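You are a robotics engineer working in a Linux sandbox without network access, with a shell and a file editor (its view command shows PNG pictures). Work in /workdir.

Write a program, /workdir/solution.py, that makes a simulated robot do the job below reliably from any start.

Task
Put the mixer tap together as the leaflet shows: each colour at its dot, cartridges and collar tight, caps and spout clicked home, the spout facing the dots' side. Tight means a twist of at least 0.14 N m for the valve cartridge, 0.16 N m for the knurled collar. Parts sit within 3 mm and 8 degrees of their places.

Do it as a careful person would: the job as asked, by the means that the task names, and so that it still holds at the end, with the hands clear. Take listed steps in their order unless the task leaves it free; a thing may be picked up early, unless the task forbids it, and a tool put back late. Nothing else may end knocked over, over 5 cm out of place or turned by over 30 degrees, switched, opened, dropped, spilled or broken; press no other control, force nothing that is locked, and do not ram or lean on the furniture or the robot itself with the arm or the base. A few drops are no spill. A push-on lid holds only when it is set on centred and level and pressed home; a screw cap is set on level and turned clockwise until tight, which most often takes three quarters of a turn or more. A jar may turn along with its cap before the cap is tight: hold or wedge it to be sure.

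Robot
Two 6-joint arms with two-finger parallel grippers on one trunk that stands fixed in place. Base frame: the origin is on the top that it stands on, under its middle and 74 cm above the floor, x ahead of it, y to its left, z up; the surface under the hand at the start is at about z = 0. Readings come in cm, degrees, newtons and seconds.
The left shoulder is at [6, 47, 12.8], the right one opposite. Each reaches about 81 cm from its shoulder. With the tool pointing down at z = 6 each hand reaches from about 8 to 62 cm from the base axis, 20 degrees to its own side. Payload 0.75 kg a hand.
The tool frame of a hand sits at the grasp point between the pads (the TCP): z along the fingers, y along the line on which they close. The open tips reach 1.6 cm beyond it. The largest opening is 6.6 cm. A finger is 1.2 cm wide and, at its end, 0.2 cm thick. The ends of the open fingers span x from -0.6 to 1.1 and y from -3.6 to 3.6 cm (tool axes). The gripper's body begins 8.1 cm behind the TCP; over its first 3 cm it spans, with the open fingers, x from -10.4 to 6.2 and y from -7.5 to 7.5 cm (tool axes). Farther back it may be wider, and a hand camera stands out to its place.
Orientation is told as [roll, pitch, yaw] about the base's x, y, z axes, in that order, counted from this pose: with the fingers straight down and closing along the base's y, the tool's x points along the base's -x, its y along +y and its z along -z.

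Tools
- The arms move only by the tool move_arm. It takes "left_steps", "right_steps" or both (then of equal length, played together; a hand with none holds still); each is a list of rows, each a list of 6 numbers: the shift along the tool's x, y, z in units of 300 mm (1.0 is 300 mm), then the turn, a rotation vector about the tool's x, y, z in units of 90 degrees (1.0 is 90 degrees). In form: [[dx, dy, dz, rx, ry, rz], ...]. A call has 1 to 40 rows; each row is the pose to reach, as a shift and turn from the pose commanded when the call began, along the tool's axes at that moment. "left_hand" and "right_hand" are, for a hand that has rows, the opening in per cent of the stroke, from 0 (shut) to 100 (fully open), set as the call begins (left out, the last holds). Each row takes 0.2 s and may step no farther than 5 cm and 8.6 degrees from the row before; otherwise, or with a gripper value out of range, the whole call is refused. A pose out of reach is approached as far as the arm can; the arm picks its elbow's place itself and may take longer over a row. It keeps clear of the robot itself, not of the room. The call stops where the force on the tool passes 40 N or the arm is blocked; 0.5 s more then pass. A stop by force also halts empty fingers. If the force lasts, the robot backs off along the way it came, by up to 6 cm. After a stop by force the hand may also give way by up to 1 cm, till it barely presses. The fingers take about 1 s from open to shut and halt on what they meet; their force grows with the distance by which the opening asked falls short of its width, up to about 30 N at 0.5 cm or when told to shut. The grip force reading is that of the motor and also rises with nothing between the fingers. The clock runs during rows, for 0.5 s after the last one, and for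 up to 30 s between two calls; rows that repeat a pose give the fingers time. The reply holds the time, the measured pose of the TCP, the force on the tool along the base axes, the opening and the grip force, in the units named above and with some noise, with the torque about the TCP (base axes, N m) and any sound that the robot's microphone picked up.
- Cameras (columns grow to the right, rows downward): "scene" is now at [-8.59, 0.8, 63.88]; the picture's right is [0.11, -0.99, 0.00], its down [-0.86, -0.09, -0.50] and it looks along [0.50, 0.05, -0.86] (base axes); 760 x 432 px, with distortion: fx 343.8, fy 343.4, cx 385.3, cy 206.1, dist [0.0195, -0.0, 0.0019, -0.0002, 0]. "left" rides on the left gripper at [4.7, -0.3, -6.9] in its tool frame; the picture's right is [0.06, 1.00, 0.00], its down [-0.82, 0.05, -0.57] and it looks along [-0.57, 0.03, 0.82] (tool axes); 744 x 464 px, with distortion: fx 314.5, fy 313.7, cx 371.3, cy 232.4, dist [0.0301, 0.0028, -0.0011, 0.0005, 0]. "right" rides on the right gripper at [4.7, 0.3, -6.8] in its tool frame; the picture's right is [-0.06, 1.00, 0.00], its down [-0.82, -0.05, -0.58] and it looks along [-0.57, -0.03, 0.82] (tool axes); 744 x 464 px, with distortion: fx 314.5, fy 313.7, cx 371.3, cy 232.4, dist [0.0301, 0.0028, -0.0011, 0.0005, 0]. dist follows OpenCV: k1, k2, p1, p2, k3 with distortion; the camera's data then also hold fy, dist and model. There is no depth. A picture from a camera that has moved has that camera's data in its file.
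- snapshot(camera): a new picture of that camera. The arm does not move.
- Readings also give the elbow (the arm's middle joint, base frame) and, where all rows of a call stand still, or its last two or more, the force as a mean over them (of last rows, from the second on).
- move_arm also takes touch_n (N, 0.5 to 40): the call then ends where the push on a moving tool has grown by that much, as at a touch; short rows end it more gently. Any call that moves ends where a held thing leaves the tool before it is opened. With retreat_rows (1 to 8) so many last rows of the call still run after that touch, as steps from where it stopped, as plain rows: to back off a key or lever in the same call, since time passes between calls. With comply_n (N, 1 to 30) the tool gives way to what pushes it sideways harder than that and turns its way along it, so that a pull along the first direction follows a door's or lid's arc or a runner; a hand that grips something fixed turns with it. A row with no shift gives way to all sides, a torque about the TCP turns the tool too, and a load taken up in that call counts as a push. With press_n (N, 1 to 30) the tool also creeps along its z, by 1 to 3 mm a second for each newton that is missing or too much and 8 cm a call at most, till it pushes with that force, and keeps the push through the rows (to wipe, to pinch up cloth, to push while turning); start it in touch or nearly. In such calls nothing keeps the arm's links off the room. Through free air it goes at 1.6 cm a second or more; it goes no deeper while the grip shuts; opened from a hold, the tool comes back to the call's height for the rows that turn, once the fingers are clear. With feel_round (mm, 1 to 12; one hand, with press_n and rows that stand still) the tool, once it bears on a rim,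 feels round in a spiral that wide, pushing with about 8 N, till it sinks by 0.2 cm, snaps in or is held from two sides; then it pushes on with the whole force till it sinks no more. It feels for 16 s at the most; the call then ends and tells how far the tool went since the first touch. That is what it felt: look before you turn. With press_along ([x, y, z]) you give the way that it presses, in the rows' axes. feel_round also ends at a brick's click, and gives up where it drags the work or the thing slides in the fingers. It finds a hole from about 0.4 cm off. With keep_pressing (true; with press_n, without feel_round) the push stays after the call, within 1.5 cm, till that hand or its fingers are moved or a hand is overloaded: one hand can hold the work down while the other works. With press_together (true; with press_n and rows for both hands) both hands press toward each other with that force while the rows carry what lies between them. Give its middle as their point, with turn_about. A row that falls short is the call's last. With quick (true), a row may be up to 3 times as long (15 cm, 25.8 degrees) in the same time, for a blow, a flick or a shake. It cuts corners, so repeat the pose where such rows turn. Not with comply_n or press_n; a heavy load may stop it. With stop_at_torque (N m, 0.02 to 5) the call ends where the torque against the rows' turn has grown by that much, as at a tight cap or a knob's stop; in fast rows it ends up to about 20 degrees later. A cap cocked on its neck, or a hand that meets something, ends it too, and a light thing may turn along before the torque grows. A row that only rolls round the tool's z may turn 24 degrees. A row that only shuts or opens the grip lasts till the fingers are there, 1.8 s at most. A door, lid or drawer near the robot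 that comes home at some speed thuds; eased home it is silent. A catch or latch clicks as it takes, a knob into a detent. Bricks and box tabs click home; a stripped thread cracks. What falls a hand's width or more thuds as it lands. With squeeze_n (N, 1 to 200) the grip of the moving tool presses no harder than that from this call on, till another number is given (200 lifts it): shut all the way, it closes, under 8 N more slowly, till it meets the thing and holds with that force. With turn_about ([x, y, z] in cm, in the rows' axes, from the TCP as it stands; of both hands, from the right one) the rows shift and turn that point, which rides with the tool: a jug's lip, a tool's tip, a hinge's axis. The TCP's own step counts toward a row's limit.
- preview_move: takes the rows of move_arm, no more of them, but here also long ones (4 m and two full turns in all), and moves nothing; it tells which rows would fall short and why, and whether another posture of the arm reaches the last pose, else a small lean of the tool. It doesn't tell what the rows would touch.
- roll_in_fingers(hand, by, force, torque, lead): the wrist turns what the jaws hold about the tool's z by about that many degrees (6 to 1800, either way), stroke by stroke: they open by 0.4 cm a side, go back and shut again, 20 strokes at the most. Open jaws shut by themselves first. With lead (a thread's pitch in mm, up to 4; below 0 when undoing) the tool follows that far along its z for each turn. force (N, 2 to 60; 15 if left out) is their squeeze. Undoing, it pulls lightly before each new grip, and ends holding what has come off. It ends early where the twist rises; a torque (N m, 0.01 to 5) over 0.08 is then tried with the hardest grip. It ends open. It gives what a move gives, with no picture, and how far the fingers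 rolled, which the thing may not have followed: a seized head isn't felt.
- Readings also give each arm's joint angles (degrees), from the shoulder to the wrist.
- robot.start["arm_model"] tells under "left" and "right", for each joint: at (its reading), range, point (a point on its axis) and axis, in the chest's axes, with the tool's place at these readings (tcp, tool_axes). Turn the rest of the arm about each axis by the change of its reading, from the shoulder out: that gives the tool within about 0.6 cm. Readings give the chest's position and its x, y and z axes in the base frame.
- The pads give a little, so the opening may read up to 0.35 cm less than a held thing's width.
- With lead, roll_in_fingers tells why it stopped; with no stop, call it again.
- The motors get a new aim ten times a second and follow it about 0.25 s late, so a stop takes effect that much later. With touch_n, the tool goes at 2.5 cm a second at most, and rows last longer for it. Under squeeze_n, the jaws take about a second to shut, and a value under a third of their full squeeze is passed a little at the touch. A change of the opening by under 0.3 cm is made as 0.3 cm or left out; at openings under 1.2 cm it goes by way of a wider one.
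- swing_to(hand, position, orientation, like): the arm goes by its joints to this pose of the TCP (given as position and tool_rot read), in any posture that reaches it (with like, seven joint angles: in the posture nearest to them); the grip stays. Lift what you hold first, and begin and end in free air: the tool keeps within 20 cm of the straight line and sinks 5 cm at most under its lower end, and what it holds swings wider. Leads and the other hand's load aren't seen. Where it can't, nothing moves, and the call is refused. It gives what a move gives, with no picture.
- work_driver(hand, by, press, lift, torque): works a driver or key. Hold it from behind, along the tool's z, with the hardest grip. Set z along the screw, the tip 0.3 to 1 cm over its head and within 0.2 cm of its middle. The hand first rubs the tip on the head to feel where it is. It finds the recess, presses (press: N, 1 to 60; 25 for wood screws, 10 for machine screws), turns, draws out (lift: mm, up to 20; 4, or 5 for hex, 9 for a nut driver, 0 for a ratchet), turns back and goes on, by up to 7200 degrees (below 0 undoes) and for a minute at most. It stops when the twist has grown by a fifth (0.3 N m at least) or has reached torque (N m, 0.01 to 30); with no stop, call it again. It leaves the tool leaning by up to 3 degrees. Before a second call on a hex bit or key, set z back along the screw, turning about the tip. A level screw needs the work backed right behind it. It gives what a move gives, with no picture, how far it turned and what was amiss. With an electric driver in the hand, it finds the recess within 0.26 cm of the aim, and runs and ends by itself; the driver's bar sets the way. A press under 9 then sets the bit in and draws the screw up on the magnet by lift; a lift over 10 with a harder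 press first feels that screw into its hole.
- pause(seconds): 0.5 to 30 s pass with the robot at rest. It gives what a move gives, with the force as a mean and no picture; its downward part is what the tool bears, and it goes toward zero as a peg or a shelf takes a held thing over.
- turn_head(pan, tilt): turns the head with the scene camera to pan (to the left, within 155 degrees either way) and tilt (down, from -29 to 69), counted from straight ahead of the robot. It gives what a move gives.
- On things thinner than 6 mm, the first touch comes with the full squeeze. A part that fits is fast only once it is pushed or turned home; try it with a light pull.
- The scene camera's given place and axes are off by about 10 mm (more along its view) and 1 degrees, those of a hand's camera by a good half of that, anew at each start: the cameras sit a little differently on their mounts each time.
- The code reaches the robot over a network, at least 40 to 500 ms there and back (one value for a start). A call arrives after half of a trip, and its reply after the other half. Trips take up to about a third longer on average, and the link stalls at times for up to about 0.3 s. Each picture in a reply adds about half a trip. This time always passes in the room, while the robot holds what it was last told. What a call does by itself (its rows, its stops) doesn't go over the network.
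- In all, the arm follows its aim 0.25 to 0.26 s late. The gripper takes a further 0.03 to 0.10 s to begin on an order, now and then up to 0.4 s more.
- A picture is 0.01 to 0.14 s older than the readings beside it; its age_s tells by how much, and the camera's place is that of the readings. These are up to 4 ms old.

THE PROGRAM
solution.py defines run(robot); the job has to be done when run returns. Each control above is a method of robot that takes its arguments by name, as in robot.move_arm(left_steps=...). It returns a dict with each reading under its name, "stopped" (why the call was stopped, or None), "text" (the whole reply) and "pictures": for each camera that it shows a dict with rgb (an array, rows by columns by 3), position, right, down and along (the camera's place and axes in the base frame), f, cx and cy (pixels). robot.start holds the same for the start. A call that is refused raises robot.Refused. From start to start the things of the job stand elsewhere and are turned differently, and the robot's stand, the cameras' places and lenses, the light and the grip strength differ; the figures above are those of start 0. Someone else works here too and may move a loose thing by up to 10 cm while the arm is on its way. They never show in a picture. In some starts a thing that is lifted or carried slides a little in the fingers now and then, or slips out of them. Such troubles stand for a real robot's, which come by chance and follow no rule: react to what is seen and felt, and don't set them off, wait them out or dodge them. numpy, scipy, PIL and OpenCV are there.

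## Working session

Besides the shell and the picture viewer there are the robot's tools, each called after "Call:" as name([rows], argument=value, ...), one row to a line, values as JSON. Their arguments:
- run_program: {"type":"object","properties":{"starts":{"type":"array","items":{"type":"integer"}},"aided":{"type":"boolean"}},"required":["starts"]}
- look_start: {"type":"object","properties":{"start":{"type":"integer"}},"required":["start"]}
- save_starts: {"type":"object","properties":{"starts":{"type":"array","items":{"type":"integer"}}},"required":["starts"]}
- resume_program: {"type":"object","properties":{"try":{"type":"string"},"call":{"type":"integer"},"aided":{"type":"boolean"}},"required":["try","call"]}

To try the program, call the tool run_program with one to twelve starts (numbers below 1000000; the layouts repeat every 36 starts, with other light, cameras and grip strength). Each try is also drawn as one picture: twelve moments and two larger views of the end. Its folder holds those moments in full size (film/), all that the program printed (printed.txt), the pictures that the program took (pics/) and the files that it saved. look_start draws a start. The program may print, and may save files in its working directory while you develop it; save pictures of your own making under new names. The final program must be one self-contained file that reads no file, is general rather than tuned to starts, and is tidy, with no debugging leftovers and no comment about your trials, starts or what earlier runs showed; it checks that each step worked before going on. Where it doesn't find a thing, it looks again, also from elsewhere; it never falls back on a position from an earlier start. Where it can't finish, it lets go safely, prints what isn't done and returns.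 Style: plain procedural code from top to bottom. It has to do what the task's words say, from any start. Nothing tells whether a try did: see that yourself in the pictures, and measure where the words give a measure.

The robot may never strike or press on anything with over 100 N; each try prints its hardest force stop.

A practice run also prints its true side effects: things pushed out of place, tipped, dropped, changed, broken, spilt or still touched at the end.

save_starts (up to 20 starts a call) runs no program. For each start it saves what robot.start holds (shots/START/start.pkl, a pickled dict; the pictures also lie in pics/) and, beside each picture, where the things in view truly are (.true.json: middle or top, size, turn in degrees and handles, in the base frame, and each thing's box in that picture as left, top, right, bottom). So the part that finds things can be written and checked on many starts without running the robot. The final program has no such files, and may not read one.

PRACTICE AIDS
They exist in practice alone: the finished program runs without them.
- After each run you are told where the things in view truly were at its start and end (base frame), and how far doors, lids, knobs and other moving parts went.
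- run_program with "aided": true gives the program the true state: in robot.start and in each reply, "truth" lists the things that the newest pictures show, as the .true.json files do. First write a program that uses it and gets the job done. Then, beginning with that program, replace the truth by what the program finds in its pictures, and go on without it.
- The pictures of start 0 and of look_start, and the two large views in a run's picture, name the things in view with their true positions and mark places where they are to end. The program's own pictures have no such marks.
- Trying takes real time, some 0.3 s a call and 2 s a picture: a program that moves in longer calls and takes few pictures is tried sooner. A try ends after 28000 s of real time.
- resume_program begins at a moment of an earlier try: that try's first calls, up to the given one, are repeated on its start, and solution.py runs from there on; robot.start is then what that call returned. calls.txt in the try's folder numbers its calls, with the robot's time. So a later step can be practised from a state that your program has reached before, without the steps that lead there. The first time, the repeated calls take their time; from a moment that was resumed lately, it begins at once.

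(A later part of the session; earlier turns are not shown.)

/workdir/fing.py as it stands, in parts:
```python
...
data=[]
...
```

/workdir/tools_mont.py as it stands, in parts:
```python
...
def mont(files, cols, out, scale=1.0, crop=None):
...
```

View /workdir/tmp/m.png

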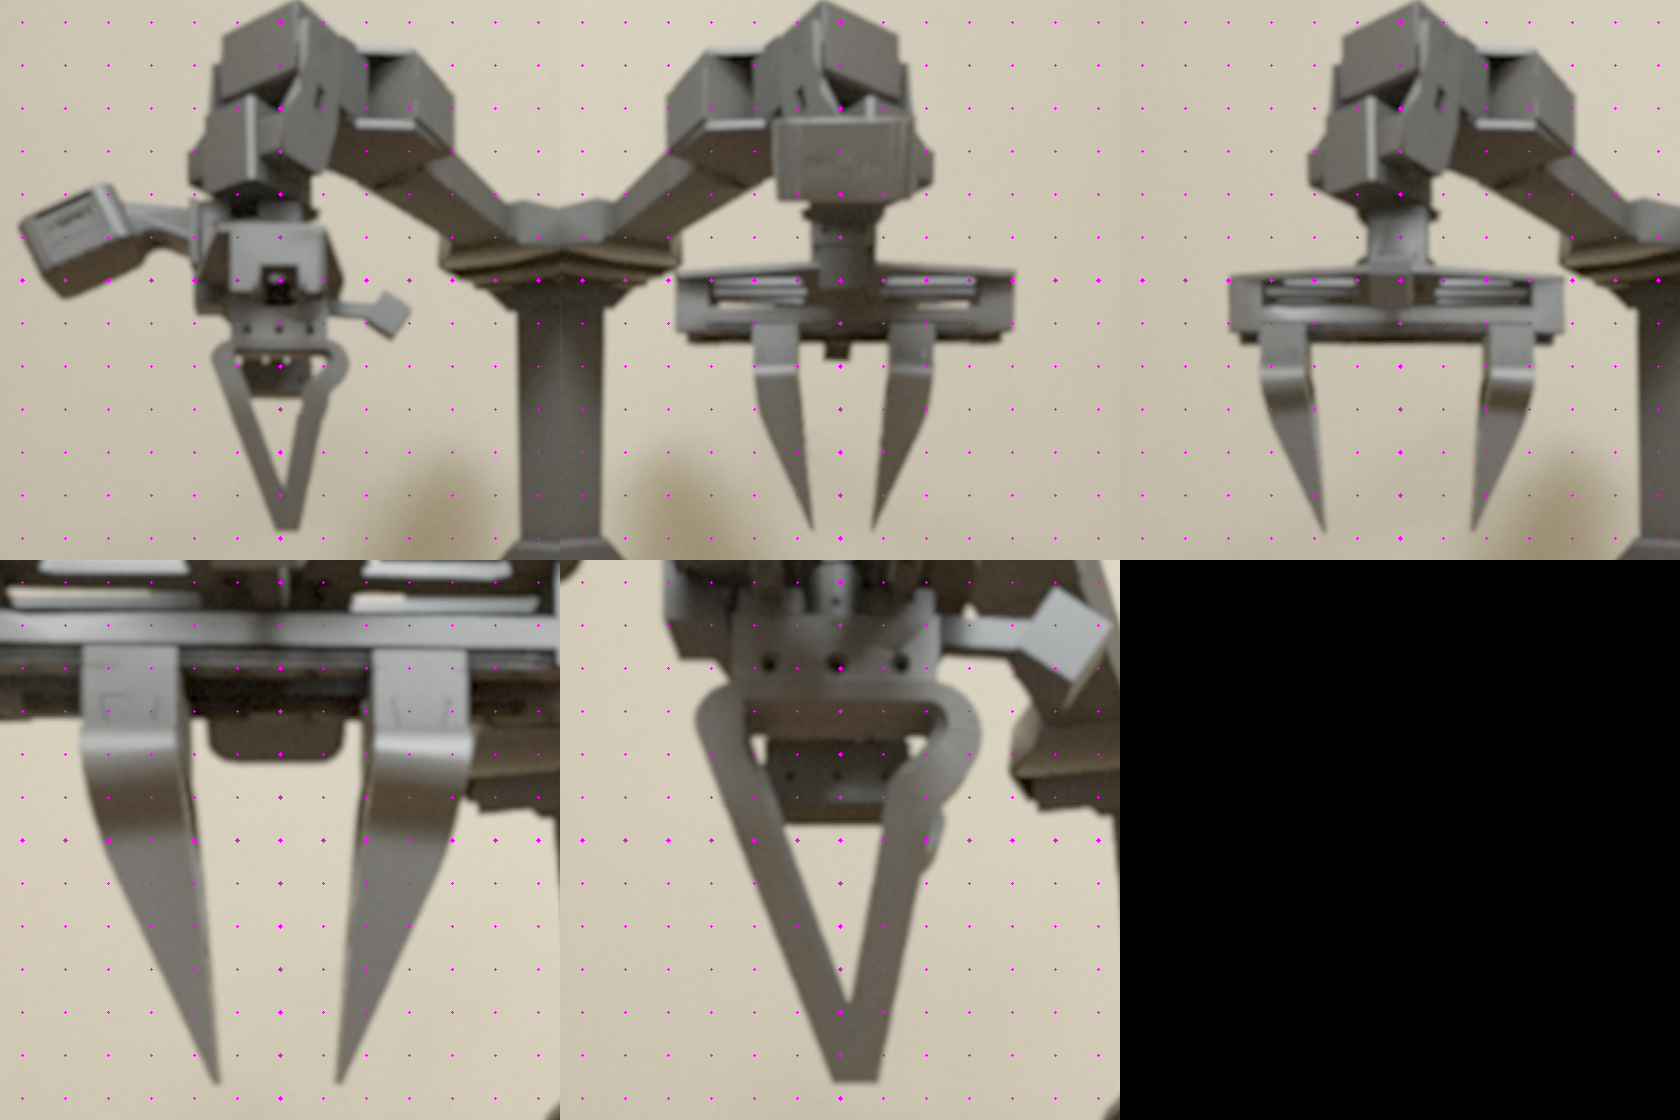

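View /workdir/tmp/m2.png

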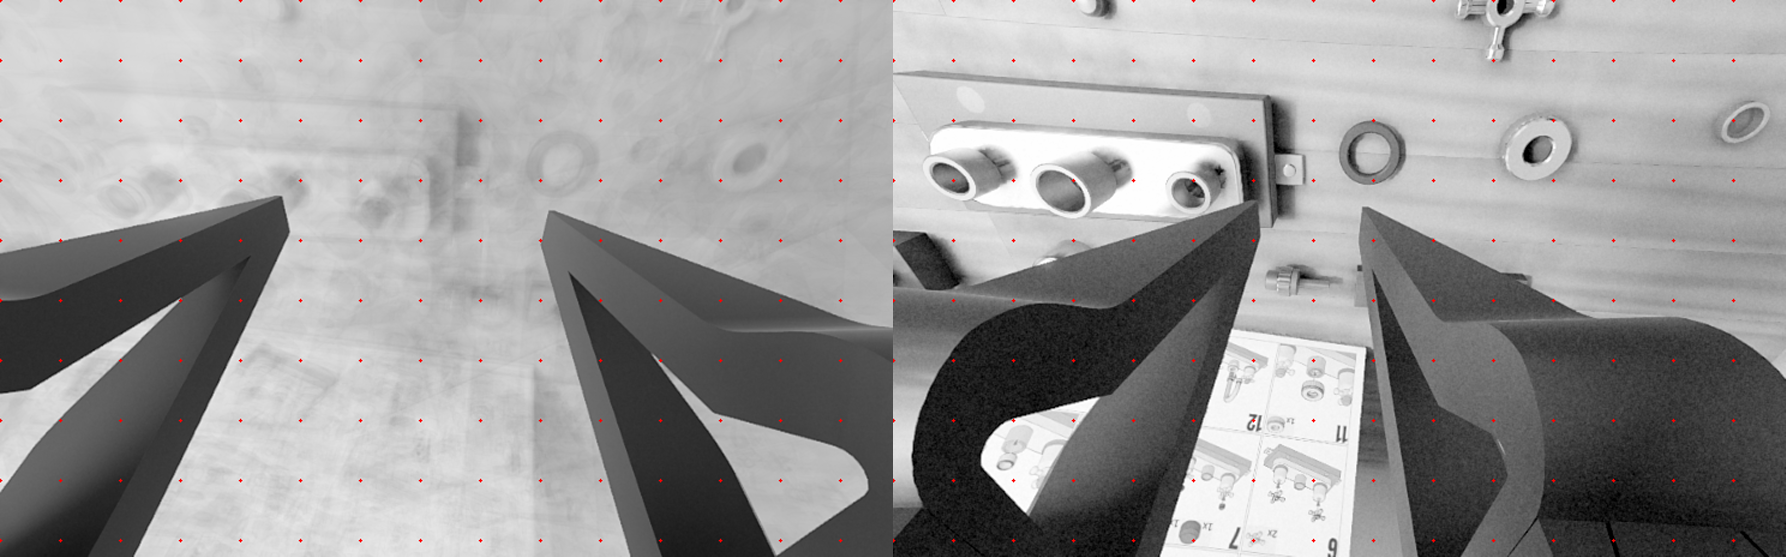

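```bash
cd /workdir && ls && cat exp/lib.py && cat exp/e7.py && cat kin.py geo.py
```

```text
ba.py
exp
fing.py
geo.py
kin.py
lm.py
meas.py
pics
runs
shots
show_ba.py
solution.py
start0
tmp
tools_mont.py
import time, pickle
import numpy as np, cv2
from scipy.spatial.transform import Rotation as Rot
R0=np.diag([-1.,1,-1])
def rpy(r): return Rot.from_euler('xyz',r,degrees=True).as_matrix()@R0
def Rz(a): return Rot.from_euler('z',a,degrees=True).as_matrix()
def Ry(a): return Rot.from_euler('y',a,degrees=True).as_matrix()
def tool(yaw,pitch=0): return Rz(yaw)@Ry(pitch)@R0
G={}
LOG=[]
def init(robot):
    st=robot.start; G['robot']=robot
    G['cmd']={h:[np.array(st[h+'_position'],float),rpy(st[h+'_tool_rot'])] for h in ('left','right')}
    G['rd']={k:v for k,v in st.items() if k not in('pictures','text')}
def note(r):
    G['rd'].update({k:v for k,v in r.items() if k not in('pictures','text')})
def pose(h): return np.array(G['rd'][h+'_position']),rpy(G['rd'][h+'_tool_rot'])
def rows_to(h,poses):
    p0,Rc=G['cmd'][h]
    return [list(Rc.T@(p-p0)/30)+list(Rot.from_matrix(Rc.T@R).as_rotvec(degrees=True)/90) for p,R in poses]
def play(h,poses,**kw):
    r=G['robot'].move_arm(**{h+'_steps':rows_to(h,poses)},**kw); note(r)
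    G['cmd'][h]=[np.array(poses[-1][0],float),poses[-1][1]]
    if 'out of reach' in r['text'] or r['stopped']:
        G['cmd'][h]=list(pose(h)); print('RESYNC',[l for l in r['text'].split('\n') if 'reach' in l or 'stop' in l])
    return r
def line(a,b,step=4,turn=8):
    d=np.array(b[0],float)-a[0]; rv=Rot.from_matrix(a[1].T@b[1]).as_rotvec(degrees=True)
    n=int(max(1,np.ceil(np.linalg.norm(d)/step),np.ceil(np.linalg.norm(rv)/turn)))
    return [(a[0]+d*k/n,a[1]@Rot.from_rotvec(rv*k/n,degrees=True).as_matrix()) for k in range(1,n+1)]
def go(h,p,R=None,hold=2,step=4,**kw):
    if R is None: R=G['cmd'][h][1]
    ps=line(G['cmd'][h],(p,R),step); ps+=[ps[-1]]*hold
    for i in range(0,len(ps),40): r=play(h,ps[i:i+40],**kw)
    return r
def snap(c,tag=None):
    r=G['robot'].snapshot(camera=c)
    LOG.append(dict(cam=c,tag=tag,pic=r['pictures'][c],rd=dict(G['rd']),truth=r.get('truth'),cmd={h:list(v) for h,v in G['cmd'].items()}))
    return r
def save(): pickle.dump(dict(log=LOG,start={k:v for k,v in G['robot'].start.items()}),open('log.pkl','wb'))
def run(robot):
    init(robot)
    def sw(h,p,o):
        note(robot.swing_to(hand=h,position=p,orientation=o)); G['cmd'][h]=[np.array(p,float),rpy(o)]
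    sw('right',[30,-22,24],[0,0,0]); sw('left',[30,14,22],[0,0,0])
    sw('left',[30,14,22],[0,0,0])
    go('right',[30,-16,22],tool(90,-55),step=2)
    for a,w in ((0,100),(-90,40),(90,100)):
        go('left',[30,14,22],tool(a),left_hand=w,hold=5); snap('right',a); snap('left',a)
    go('right',[30,-12,19],tool(90,-55),step=2)
    go('left',[30,2,20],tool(90),left_hand=40,hold=5); snap('right',1); snap('left',1)
    go('left',[30,2,20],tool(0),left_hand=40,hold=5); snap('right',1); snap('left',1)
    save()
from ba import *
J=[0,1,3,4,5,6]
def chain(am,q,extra=None):
    # returns tool pose in chest axes + joint points/axes
    Rm=np.eye(3); t=np.zeros(3); pts=[];axs=[]
    for k,j in enumerate(J):
        a=np.array(am['axis'][j]); a=a/np.linalg.norm(a); p=np.array(am['point'][j])
        pts.append(Rm@p+t); axs.append(Rm@a)
        r=Rot.from_rotvec(a*np.radians(q[k]-am['at'][j])).as_matrix()
        t=t+Rm@(p-r@p); Rm=Rm@r
    return Rm@np.array(am['tcp'])+t+[0,0,12.8],Rm@np.array(am['tool_axes']).T,np.array(pts)+[0,0,12.8],np.array(axs)
if __name__=='__main__':
  for run in sys.argv[1:]:
    D=pickle.load(open(run+'/ba.pkl','rb'))
    for h in('left','right'):
        L=[l for l in D['log'] if l['cam']==h and 'true' in l and l['n']>40]; am=D['start']['arm_model'][h]
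        A={};Y=[];fkerr=[]
        for l in L:
            q=np.array(l['rd'][h+'_joint angles'])[J]; p,Rt,pts,axs=chain(am,q)
            fkerr.append(p-l['rd'][h+'_position'])
            C,R=l['true']; C_=np.array(l['pic']['position']); R_=camR(l['pic'])
            Y.append(np.r_[C-C_,Rot.from_matrix(R@R_.T).as_rotvec(degrees=True)])
            tw=lambda a,pt: np.r_[np.cross(a,C_-pt)*np.pi/180,a]
            def add(n,v): A.setdefault(n,[]).append(v)
            for k in range(3): add('mt%d'%k,np.r_[Rt[:,k],0,0,0]); add('mr%d'%k,np.r_[0,0,0,Rt[:,k]])
            for k in range(3): add('bt%d'%k,np.eye(6)[k]); add('br%d'%k,tw(np.eye(3)[k],pts[0]))
            for k in range(5): add('off%d'%k,tw(axs[k],pts[k]))
            ms=[((pts[1]+pts[2])/2,.8),((pts[2]+pts[4])/2,.8),(pts[4]+(p-pts[4])*.4,.9)]
            for k,i0 in((1,0),(2,1),(3,2),(4,2)):
                tau=sum(np.cross(c-pts[k],[0,0,-9.81*m])@axs[k]/100 for c,m in ms[i0:]); add('g%d'%k,tw(axs[k],pts[k])*tau)
            for k in range(6): add('s%d'%k,tw(axs[k],pts[k])*np.radians(q[k]-[50,15,80,0,85,20][k]))
            for k in range(3): add('tr%d'%k,tw(np.eye(3)[k],p))
            for k in range(3):
                for j in range(3): add('p%d%d'%(k,j),tw(np.eye(3)[k],p)*(p[j]-[30,15*(h=='left')*2-15,15][j])/30)
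        Y=np.array(Y); W=np.r_[[1/.04]*3,[1/.08]*3]
        print(run,h,len(L),'fk err',np.abs(fkerr).max(0))
        for sets in (['m'],['m','off'],['m','off','g'],['m','off','b'],['m','off','g','b'],['m','off','g','s'],['m','off','g','b','s'],['m','tr','bt'],['m','tr','bt','p'],['m','off','g','tr']):
            names=[n for n in A if any(n.startswith(s) for s in sets)]
            M=np.stack([np.array(A[n]) for n in names],2)
            x=np.linalg.lstsq(np.r_[(M*W[:,None]).reshape(-1,len(names)),np.eye(len(names))/2],np.r_[(Y*W).ravel(),np.zeros(len(names))],rcond=None)[0]
            r=Y-M@x; print('  ',sets,r.std(0),' '.join('%s=%.2f'%z for z in zip(names,x)) if sets in(['m','off','g'],['m','off','g','b']) else '')
from ba import *
def Rz(a): c,s=np.cos(a),np.sin(a); return np.array([[c,-s,0],[s,c,0],[0,0,1]])
def Ry(a): c,s=np.cos(a),np.sin(a); return np.array([[c,0,s],[0,1,0],[-s,0,c]])
def T(R=np.eye(3),p=(0,0,0)): M=np.eye(4);M[:3,:3]=R;M[:3,3]=p;return M
def TW(v): return T(Rot.from_rotvec(np.radians(v[3:])).as_matrix(),v[:3])
SG={'left':-1,'right':1}
def fk(h,q):
    s=SG[h]; q=np.radians(q); A=Rz(s*q[0]); F=A@Ry(q[1]+q[2]); R=F@Rz(s*q[3])@Ry(q[4])@Rz(s*q[5])
    return T(R,[6,-47*s,12.8]+(A@Ry(q[1]+np.radians(11.23)))[:,2]*30.585+F[:,2]*30+R[:,2]*19.97)
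def refine(h,q,Tt):
    f=lambda x:(lambda M:np.r_[(M[:3,3]-Tt[:3,3])/.01,Rot.from_matrix(M[:3,:3]@Tt[:3,:3].T).as_rotvec(degrees=True)/.03,(x-q)/.03])(fk(h,x))
    return least_squares(f,q).x
def rd(l):
    h=l['cam']; q=np.array(l['rd'][h+'_joint angles'])[[0,1,3,4,5,6]]
    Tt=T(Rot.from_euler('xyz',l['rd'][h+'_tool_rot'],degrees=True).as_matrix()@np.diag([-1,1,-1]),l['rd'][h+'_position'])
    return refine(h,q,Tt),Tt,T(camR(l['pic']),l['pic']['position'])
def model(h,x,l):
    if 'q' not in l: l['q'],l['Tt'],l['Tc']=rd(l); l['M']=np.linalg.inv(fk(h,l['q']))@l['Tc']
    S=T(p=[6,-47*SG[h],12.8]); Tt=S@TW(x[:6])@np.linalg.inv(S)@fk(h,l['q']+x[6:12])
    return Tt,Tt@TW(x[12:18])@l['M']
def fit(D):
    out={}
    for h in SG:
        L=[l for l in D['log'] if l['cam']==h and 'true' in l and l['n']>25]
        for l in L: l['W']=np.linalg.cholesky(np.linalg.inv(l['cov']+np.diag([.02**2]*3+[.0005**2]*3))).T
        def f(x):
            r=[x/np.r_[[.5]*3,[.7]*3,1,1,1,3,2,.01,[1]*3,[4]*3]]
            for l in L:
                Tc=model(h,x,l)[1]; r.append(l['W']@np.r_[Tc[:3,3]-l['true'][0],Rot.from_matrix(Tc[:3,:3]@l['true'][1].T).as_rotvec()])
            return np.concatenate(r)
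        s=least_squares(f,np.zeros(18),loss='soft_l1'); out[h]=s.x; print(h,s.x,np.median(abs(s.fun)))
    return out
def pj(pic,Tc,X):
    P=(np.asarray(X,float)-Tc[:3,3])@Tc[:3,:3]; u=P[...,:2]/P[...,2:]; k=pic['dist']; r=(u**2).sum(-1); x,y=u[...,0],u[...,1]; g=1+k[0]*r+k[1]*r*r
    return np.stack([(x*g+2*k[2]*x*y+k[3]*(r+2*x*x))*pic['f']+pic['cx'],(y*g+2*k[3]*x*y+k[2]*(r+2*y*y))*pic['fy']+pic['cy']],-1)
def rect(pic,Tc,o,ex,ey,w,h,ppc,grid=1):
    u,v=np.meshgrid(np.arange(int(w*ppc))/ppc-w/2,np.arange(int(h*ppc))/ppc-h/2)
    m=pj(pic,Tc,np.array(o)+u[...,None]*ex+v[...,None]*ey).astype(np.float32)
    im=cv2.remap(pic['rgb'],m[...,0],m[...,1],cv2.INTER_CUBIC)[:,:,::-1].copy()
    if grid:
        for a in np.arange(-int(w/2/grid),int(w/2/grid)+1)*grid:
            for b in np.arange(-int(h/2/grid),int(h/2/grid)+1)*grid:
                cv2.circle(im,(int(round((a+w/2)*ppc)),int(round((b+h/2)*ppc))),2 if a==0 or b==0 else 1,(255,0,255),-1)
    return im
if __name__=='__main__':
    for s in (0,1,7):
        D=pickle.load(open(f'runs/006_start{s}/ba.pkl','rb')); D['cal']=fit(D)
        for l in D['log']:
            if l['cam']!='scene': l['Ttool'],l['Tcam']=model(l['cam'],D['cal'][l['cam']],l)
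        pickle.dump(D,open(f'runs/006_start{s}/cal.pkl','wb'))
        if s==0:
            E=pickle.load(open('runs/005_start0/log.pkl','rb'))
            for l in E['log']: l['Ttool'],l['Tcam']=model(l['cam'],D['cal'][l['cam']],l)
            pickle.dump(E,open('runs/005_start0/cal.pkl','wb'))
            print(np.std([np.r_[l['M'][:3,3],Rot.from_matrix(l['M'][:3,:3]).as_rotvec(degrees=True)] for l in D['log'] if l['cam']=='left'],axis=0)*10)
```

View /workdir/start0/pics/000_scene.png

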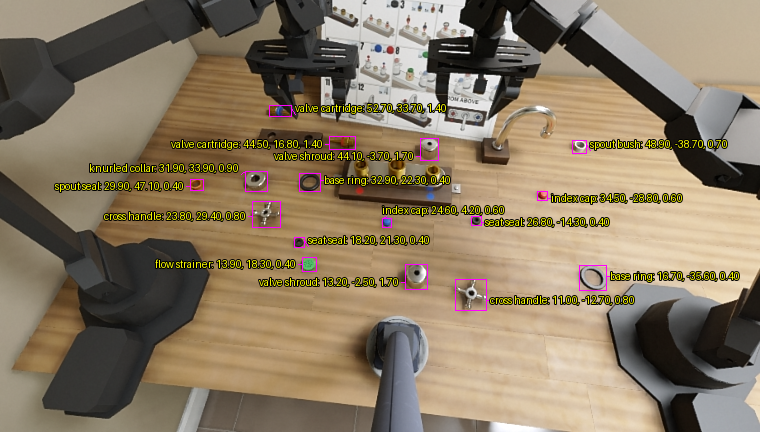

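```bash
cd /workdir && cat ba.py meas.py fing.py tools_mont.py; ls runs runs/006_start0 tmp | head -120; cat exp/e4.py exp/e5.py
```

```text
import pickle,sys,numpy as np,cv2
from scipy.spatial.transform import Rotation as Rot
from scipy.optimize import least_squares
from scipy.sparse import lil_matrix
np.set_printoptions(precision=2,suppress=True,linewidth=200)
def Kof(p): return np.array([[p['f'],0,p['cx']],[0,p['fy'],p['cy']],[0,0,1]])
def und(p,uv): return cv2.undistortPoints(np.array(uv,float).reshape(-1,1,2),Kof(p),np.array(p['dist'],float)).reshape(-1,2)
def camR(p):
    M=np.array([p['right'],p['down'],p['along']]).T; U,_,V=np.linalg.svd(M); return U@V
def main(run):
    D=pickle.load(open(run+'/log.pkl','rb')); L=[l for l in D['log'] if l['cam']!='scene' and l['tag'] in('p','back')]
    sift=cv2.SIFT_create(4000,contrastThreshold=0.008,edgeThreshold=8,enable_precise_upscale=True)
    F=[]
    mask={}
    for h in ('left','right'):
        m=np.percentile([l['pic']['rgb'].max(2) for l in L if l['cam']==h],70,axis=0)<75
        mask[h]=(cv2.dilate(m.astype(np.uint8),np.ones((17,17)))==0).astype(np.uint8)
    for l in L:
        g=cv2.cvtColor(l['pic']['rgb'],cv2.COLOR_RGB2GRAY)
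        k,d=sift.detectAndCompute(g,mask[l['cam']]); d=np.sqrt(d/d.sum(1,keepdims=True))
        F.append((und(l['pic'],[x.pt for x in k]),d))
    R=[camR(l['pic']) for l in L]; C=[np.array(l['pic']['position']) for l in L]
    par={}
    def find(a):
        while par.setdefault(a,a)!=a: a=par[a]
        return a
    for i in range(len(L)):
        for j in range(i):
            S=F[i][1]@F[j][1].T; b=S.argmax(1); s=np.partition(S,-2,1)[:,-2:]
            d=np.sqrt(np.maximum(2-2*s,1e-9)); ok=(d[:,1]<0.72*d[:,0])&(S.argmax(0)[b]==np.arange(len(b)))
            a=np.nonzero(ok)[0]; b=b[a]
            if len(a)<15: continue
            ra=np.c_[F[i][0][a],np.ones(len(a))]@R[i].T; rb=np.c_[F[j][0][b],np.ones(len(a))]@R[j].T
            def hit(c,r):
                t0=np.where(r[:,2]<-.01,-c[2]/r[:,2],1e3); n=np.array([.78,0,-.62]); t1=(np.array([60,0,13.3])-c)@n/(r@n); t1[t1<0]=1e3
                t=np.minimum(t0,t1); return c+r*t[:,None],t
            pa,ta=hit(C[i],ra); pb,tb=hit(C[j],rb); ok=np.linalg.norm(pa-pb,axis=1)<.12*(ta+tb)
            a,b=a[ok],b[ok]
            if len(a)<15: continue
            E,m=cv2.findEssentialMat(F[i][0][a],F[j][0][b],np.eye(3),cv2.RANSAC,.999,1/314)
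            if m is None or m.sum()<15: continue
            for x,y in zip(a[m[:,0]>0],b[m[:,0]>0]): par[find((i,x))]=find((j,y))
    tr={}
    for k in list(par): tr.setdefault(find(k),[]).append(k)
    tr=[t for t in tr.values() if len(t)>=4 and len({x[0] for x in t})==len(t) and np.ptp([C[x[0]] for x in t],axis=0).max()>4]
    # landmarks: coloured parts
    from lm import landmarks
    LM=[(i,p,uv) for i,l in enumerate(L) for p,uv in landmarks(l,D['start']['truth'],mask[l['cam']])]
    print('tracks',len(tr),'landmark obs',len(LM))
    X=[]
    for t in tr:
        A=np.zeros((3,3));b=np.zeros(3)
        for i,k in t:
            r=R[i]@np.r_[F[i][0][k],1]; r/=np.linalg.norm(r); M=np.eye(3)-np.outer(r,r); A+=M;b+=M@C[i]
        i,k=t[0]; p,_=hit(C[i],(R[i]@np.r_[F[i][0][k],1])[None]); X.append(p[0])
    X=np.array(X); ci=np.array([i for t in tr for i,k in t]); pi=np.array([n for n,t in enumerate(tr) for _ in t]); uv=np.array([F[i][0][k] for t in tr for i,k in t])
    nfree=len(X); X=np.r_[X,[p for _,p,_ in LM]]; ci=np.r_[ci,[i for i,_,_ in LM]]; pi=np.r_[pi,nfree+np.arange(len(LM))]; uv=np.r_[uv,[und(L[i]['pic'],[u])[0] for i,_,u in LM]]
    R=np.array(R);C=np.array(C);R_=R.copy();C_=C.copy();n=len(L)
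    for it in range(40):
        sc=max(20*.75**it,.5)
        P=np.einsum('nji,nj->ni',R[ci],X[pi]-C[ci]); P[:,2]=np.maximum(P[:,2],3); r=(P[:,:2]/P[:,2:]-uv)*314
        e=np.linalg.norm(r,axis=1); w=1/(1+(e/np.where(pi>=nfree,max(sc,1.5),sc))**2)
        Jp=np.zeros((len(P),2,3)); Jp[:,0,0]=Jp[:,1,1]=314/P[:,2]; Jp[:,:,2]=-314*P[:,:2]/P[:,2:]**2
        JX=Jp@R[ci].transpose(0,2,1); d=X[pi]-C[ci]
        Jc=np.concatenate([-JX,np.cross(JX,d[:,None,:])],2)
        U=np.zeros((n,6,6));np.add.at(U,ci,w[:,None,None]*Jc.transpose(0,2,1)@Jc)
        gc=np.zeros((n,6));np.add.at(gc,ci,np.einsum('n,nij,ni->nj',w,Jc,r))
        pw=np.r_[[1/4]*3,[1/.1**2]*3]
        U+=np.diag(pw); gc+=pw*np.c_[C-C_,Rot.from_matrix(R@R_.transpose(0,2,1)).as_rotvec()]
        V=np.zeros((len(X),3,3));np.add.at(V,pi,w[:,None,None]*JX.transpose(0,2,1)@JX); V+=np.eye(3)*.05; V[nfree:]+=np.eye(3)*1e9
        gp=np.zeros((len(X),3));np.add.at(gp,pi,np.einsum('n,nij,ni->nj',w,JX,r))
        W=np.zeros((len(X),n,6,3)); W[pi,ci]=w[:,None,None]*Jc.transpose(0,2,1)@JX; W=W.reshape(len(X),6*n,3)
        Vi=np.linalg.inv(V); Y=W@Vi
        S=-Y.transpose(1,0,2).reshape(6*n,-1)@W.transpose(1,0,2).reshape(6*n,-1).T
        for i in range(n): S[6*i:6*i+6,6*i:6*i+6]+=U[i]
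        dc=-np.linalg.solve(S,gc.ravel()-np.einsum('pij,pj->i',Y,gp))
        X=X-np.einsum('pij,pj->pi',Vi,gp+np.einsum('pij,i->pj',W,dc)); dc=dc.reshape(n,6)
        C=C+dc[:,:3]; R=Rot.from_rotvec(dc[:,3:]).as_matrix()@R
    print('median px',np.median(e),'lm',np.median(e[pi>=nfree]))
    cov=np.linalg.inv(S)*.16
    for i,l in enumerate(L):
        l['true']=(C[i],R[i]); l['cov']=cov[6*i:6*i+6,6*i:6*i+6]; l['n']=int(((ci==i)&(e<1)).sum())
    t=X[:nfree]; t=t[abs(t[:,2])<.5]; print('table z',np.median(t[:,2]),len(t))
    D['log']=[l for l in D['log']]; D['X']=X
    pickle.dump(D,open(run+'/ba.pkl','wb'))
if __name__=='__main__': main(sys.argv[1])
from geo import *
from tools_mont import *
from scipy.optimize import minimize
from scipy.ndimage import map_coordinates
def prep(l,sig=0.8):
    if 'g' not in l or l['sig']!=sig:
        im=cv2.GaussianBlur(l['pic']['rgb'].astype(np.float32),(0,0),sig)
        l['g']=(cv2.Sobel(im,-1,1,0)/8,cv2.Sobel(im,-1,0,1)/8); l['sig']=sig
def samp(im,uv): return cv2.remap(im,uv[...,0].astype(np.float32).reshape(1,-1),uv[...,1].astype(np.float32).reshape(1,-1),cv2.INTER_CUBIC).reshape(uv.shape[:-1]+im.shape[2:])
def strength(l,X):
    uv=pj(l['pic'],l['Tcam'],X); t=np.gradient(uv,axis=-2); t/=np.linalg.norm(t,axis=-1,keepdims=True)
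    gx,gy=samp(l['g'][0],uv),samp(l['g'][1],uv)
    gn=np.linalg.norm(gx*t[...,1:]-gy*t[...,:1],axis=-1); gt=np.linalg.norm(gx*t[...,:1]+gy*t[...,1:],axis=-1)
    return np.maximum(gn-gt,0)*(((X-l['Tcam'][:3,3])@l['Tcam'][:3,2])>2)
A=np.linspace(0,2*np.pi,90)
def circ(c,r): return np.array(c)+r*np.c_[np.cos(A),np.sin(A),0*A]
def best(L,f,x0,sigs=(2.5,1.2,.7),st=.1):
    x=np.array(x0,float)
    for s in sigs:
        for l in L: prep(l,s)
        r=minimize(lambda x:-sum(np.sqrt(strength(l,X)+1).mean() for X in f(x) for l in L),x,method='Nelder-Mead',options=dict(initial_simplex=np.r_[[x],x+np.eye(len(x))*st*s],xatol=.003,fatol=1e-3)); x=r.x
    return x
def prof(L,c,rs,zs):
    for l in L: prep(l,.7)
    return np.array([sum(np.sqrt(strength(l,np.array([circ([c[0],c[1],z],r) for r in rs]))).mean(1) for l in L) for z in zs])
def profim(P,rs,zs,ppc=150):
    P=(P-P.min())/np.ptp(P); im=cv2.applyColorMap((P**1.5*255).astype(np.uint8),cv2.COLORMAP_TURBO)[::-1]
    im=cv2.resize(im,(int(np.ptp(rs)*ppc),int(np.ptp(zs)*ppc)))
    for r in np.arange(0,5,.5):
        x=int((r-rs[0])*ppc); cv2.line(im,(x,0),(x,15),(255,255,255)); cv2.putText(im,'%.1f'%r,(x,28),0,.4,(255,255,255))
    for z in np.arange(-1,15,.5):
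        y=int((zs[-1]-z)*ppc); cv2.line(im,(0,y),(15,y),(255,255,255)); cv2.putText(im,'%.1f'%z,(16,y),0,.4,(255,255,255))
    return im
def peaks(P,rs,zs,n=6):
    from scipy.ndimage import maximum_filter
    i,j=np.nonzero(P==maximum_filter(P,7)); o=np.argsort(-P[i,j])[:n]
    return ['r%.2f z%.2f (%.2f)'%(rs[j[k]],zs[i[k]],P[i[k],j[k]]/P.max()) for k in o]
from meas import *
def lines(g,w):
    out=[]
    for s in(-1,1):
        m=np.array([1,s,1]); o=np.array([0,s*w/2,0]); A,B,C,Dd,E,F=g.reshape(6,3)
        for a,b in((A,B),(C,Dd),(E,F)): out.append(np.linspace(a*m+o,b*m+o,30))
    return out
data=[]
for s in (0,1,7):
    D=pickle.load(open(f'runs/006_start{s}/cal.pkl','rb'))
    for h in SG:
        L=[l for l in D['log'] if l['cam']==h]; op=[l for l in L if l['rd'][h+'_gripper_width']>6.5]
        mean=np.mean([np.log(l['pic']['rgb'].mean(2)+20) for l in op],0).astype(np.float32)
        ims=[(mean,6.6)]+[(np.log(l['pic']['rgb'].mean(2)+20).astype(np.float32),l['rd'][h+'_gripper_width']) for l in L if l['tag'] in('w70','w40','w15')]
        M=np.linalg.inv(L[0]['Ttool'])@L[0]['Tcam']
        data.append(dict(pic=L[0]['pic'],M=M,ims=ims))
# tips from dark mask
def tips(im):
    m=(im<np.log(95)).astype(np.uint8); m[:120]=0; m=cv2.morphologyEx(m,cv2.MORPH_OPEN,np.ones((3,3)))
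    n,lab=cv2.connectedComponents(m); out=[]
    for x,s in((5,1),(738,-1)):
        k=np.bincount(lab[230:,x][lab[230:,x]>0]).argmax(); v,u=np.nonzero(lab==k); i=np.argmin(v-s*.6*u); out.append((u[i],v[i]))
    return np.array(out,float)
if __name__=='__main__':
  for d in data:
    t=tips(d['ims'][0][0]); r=np.c_[und(d['pic'],t),[1,1]]@d['M'][:3,:3].T; P=d['M'][:3,3]+r*((1.6-d['M'][2,3])/r[:,2])[:,None]; print(t.ravel(),P.ravel())
  d=data[0]; ims=[]
  for im,w in d['ims'][:3:2]:
    im=cv2.cvtColor(np.clip((im-3.3)*110,0,255).astype(np.uint8),cv2.COLOR_GRAY2BGR)
    for x in range(0,744,50):
        for y in range(0,464,50): cv2.circle(im,(x,y),1,(0,0,255),-1)
    ims.append(im)
  mont(ims,2,'tmp/m2.png',1.2)
import sys, cv2, numpy as np
def mont(files, cols, out, scale=1.0, crop=None):
    ims=[]
    for f in files:
        im=cv2.imread(f) if isinstance(f,str) else f
        if crop: im=im[crop[1]:crop[3],crop[0]:crop[2]]
        im=cv2.resize(im,None,fx=scale,fy=scale,interpolation=cv2.INTER_CUBIC if scale>1 else cv2.INTER_AREA)
        ims.append(im)
    h=max(i.shape[0] for i in ims); w=max(i.shape[1] for i in ims)
    rows=(len(ims)+cols-1)//cols
    M=np.zeros((rows*h,cols*w,3),np.uint8)
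    for k,i in enumerate(ims):
        M[(k//cols)*h:(k//cols)*h+i.shape[0],(k%cols)*w:(k%cols)*w+i.shape[1]]=i
    cv2.imwrite(out,M)
runs:
002_start1
003_start0
004_start0
005_start0
006_start0
006_start1
006_start7
007_start0
008_start0
008_start4
009_start0

runs/006_start0:
ba.pkl
cal.pkl
calls.txt
film
film.png
log.pkl
pics
printed.txt
solution.py

tmp:
m.png
m2.png
m3.png
def run(robot):
    init(robot)
    rng=np.random.default_rng(1)
    go('right',[20,-45,28],tool(0))
    go('left',[20,45,28],tool(0))
    snap('scene')
    for h,s in (('left',1),('right',-1)):
        go(h,[30,s*20,22],tool(0))
        for w in (100,70,40,15,100):
            go(h,[30,s*20,22],tool(0),hold=6,**{h+'_hand':w}); snap(h,'w%d'%w)
        P=[(30,14,20,0,0),(30,14,20,-40*s,0),(30,14,20,-80*s,0),(30,14,20,30*s,0),(30,14,20,0,20),(30,14,20,0,-20),
           (34,11,14,0,0),(34,11,14,-45*s,0),(34,11,14,-90*s,0),(34,11,14,-130*s,0),(34,11,14,45*s,0),(34,11,14,0,25),(30,11,14,0,-25),(28,11,14,-50*s,-45),
           (33,3,14,0,0),(33,3,14,-45*s,0),(25,3,14,0,0),(25,3,22,0,0),(22,12,12,0,0),(22,22,12,-30*s,0),(22,22,22,-30*s,0),(22,30,14,-50*s,0),(33,30,14,-80*s,0),(33,30,24,-80*s,0),(42,32,18,-100*s,0),(42,32,18,0,0),(34,24,18,-40*s,0),(30,14,20,0,0)]
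        for x,y,z,a,b in P:
            if s<0: y=y-6; z=z+(4 if y>12 and x>30 else 0)
            go(h,[x,s*y,z],tool(a,b),hold=1); snap(h,'p')
        c=G['cmd'][h][0]
        for d in ([0,3,0],[0,-3,0],[3,0,0],[-3,0,0],[0,0,3],[0,0,-3]):
            go(h,c+d,hold=0); go(h,c,hold=1); snap(h,'back')
        go(h,[20,s*45,28],tool(0))
    save()
def run(robot):
    init(robot)
    r=robot.swing_to(hand='right',position=[25,-45,25],orientation=[0,0,0]); print(r['text']); note(r)
    G['cmd']['right']=[np.array([25,-45,25.]),tool(0)]
    r=robot.swing_to(hand='left',position=[30,25,20],orientation=[0,0,0]); print(r['text']); note(r)
    G['cmd']['left']=[np.array([30,25,20.]),tool(0)]
    T=robot.start['truth']; h='left'
    for i in (0,1,2,3,8,10,11,14,15):
        t=T[i]; p=np.array(t['centre'])
        az=np.degrees(np.arctan2(p[1]-47,p[0]-6))
        if i==2: h='right'; az=40
        else: h='left'
        if i==14: az=-60
        if i==11: az=-50
        if i==8: az=-30
        for a,b in ((0,0),(-70,0),(60,0),(0,-30)):
            cur=G['cmd'][h][0]
            go(h,[cur[0],cur[1],14],hold=0,step=2)
            R=tool(az+a,b); q=p+[0,0,t['size'][2]/2*(i!=11)+3.4+(2 if i in(14,2,11) else 0)]
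            if b: q=q+Rz(az)@[-4,0,-1]
            go(h,[q[0],q[1],14],R,hold=0,step=2)
            go(h,q,R,step=2); snap(h,i)
        if i==2: go(h,[40,-8,22]); go(h,[25,-30,22],tool(0))
    go('left',[30,25,20],tool(0))
    h='right'
    for p,a,b in (([38,-23,22],0,0),([36,-23,13],0,-35),([38,-33,20],40,-10),([38,-13,20],-40,-10),([44,-23,21],0,10),([44,-23,21],-70,0),([44,-23,21],70,0)):
        go(h,p,tool(a,b),step=2); snap(h,'spout')
    save()
```

View /workdir/start0/pics/000_left.png

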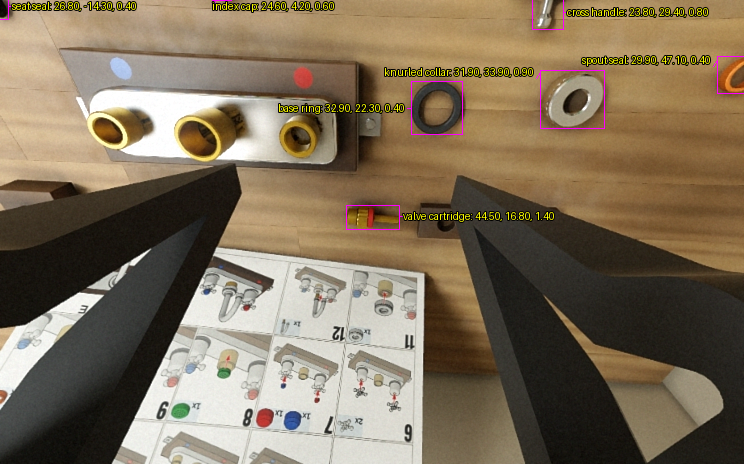

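```bash
cd /workdir && cat > t1.py <<'E'
from fing import *
ims=[]
for d in (data[0],data[3]):
  for im,w in d['ims'][:4:2]:
    im=cv2.cvtColor(np.clip((im-3.3)*110,0,255).astype(np.uint8),cv2.COLOR_GRAY2BGR)
    for x in range(0,744,50):
        for y in range(0,464,50): cv2.circle(im,(x,y),1,(0,0,255),-1)
    ims.append(im)
mont(ims,2,'tmp/m2.png',1.2)
for d in data: print(d['M'][:3].ravel(), [w for _,w in d['ims']])
E
python t1.py
```

```text
[ 0.02 -0.81 -0.58  4.82  1.    0.02  0.01  0.57  0.   -0.58  0.81 -7.08] [6.6, 4.6, 2.6, 1.0]
[-0.07 -0.82 -0.57  3.84  1.   -0.06 -0.04  0.57 -0.   -0.57  0.82 -5.  ] [6.6, 4.6, 2.6, 1.0]
[ 0.03 -0.82 -0.57  4.59  1.    0.02  0.01  0.58  0.   -0.57  0.82 -6.83] [6.6, 4.6, 2.6, 1.01]
[ 0.01 -0.81 -0.59  4.17  1.    0.01  0.   -0.61  0.01 -0.59  0.81 -6.58] [6.6, 4.6, 2.6, 1.01]
[ 0.   -0.81 -0.58  4.96  1.    0.    0.01  0.44 -0.   -0.58  0.81 -6.02] [6.6, 4.6, 2.6, 1.0]
[-0.13 -0.81 -0.57  4.53  0.99 -0.1  -0.07  0.61 -0.   -0.58  0.82 -5.94] [6.6, 4.6, 2.6, 1.0]
```

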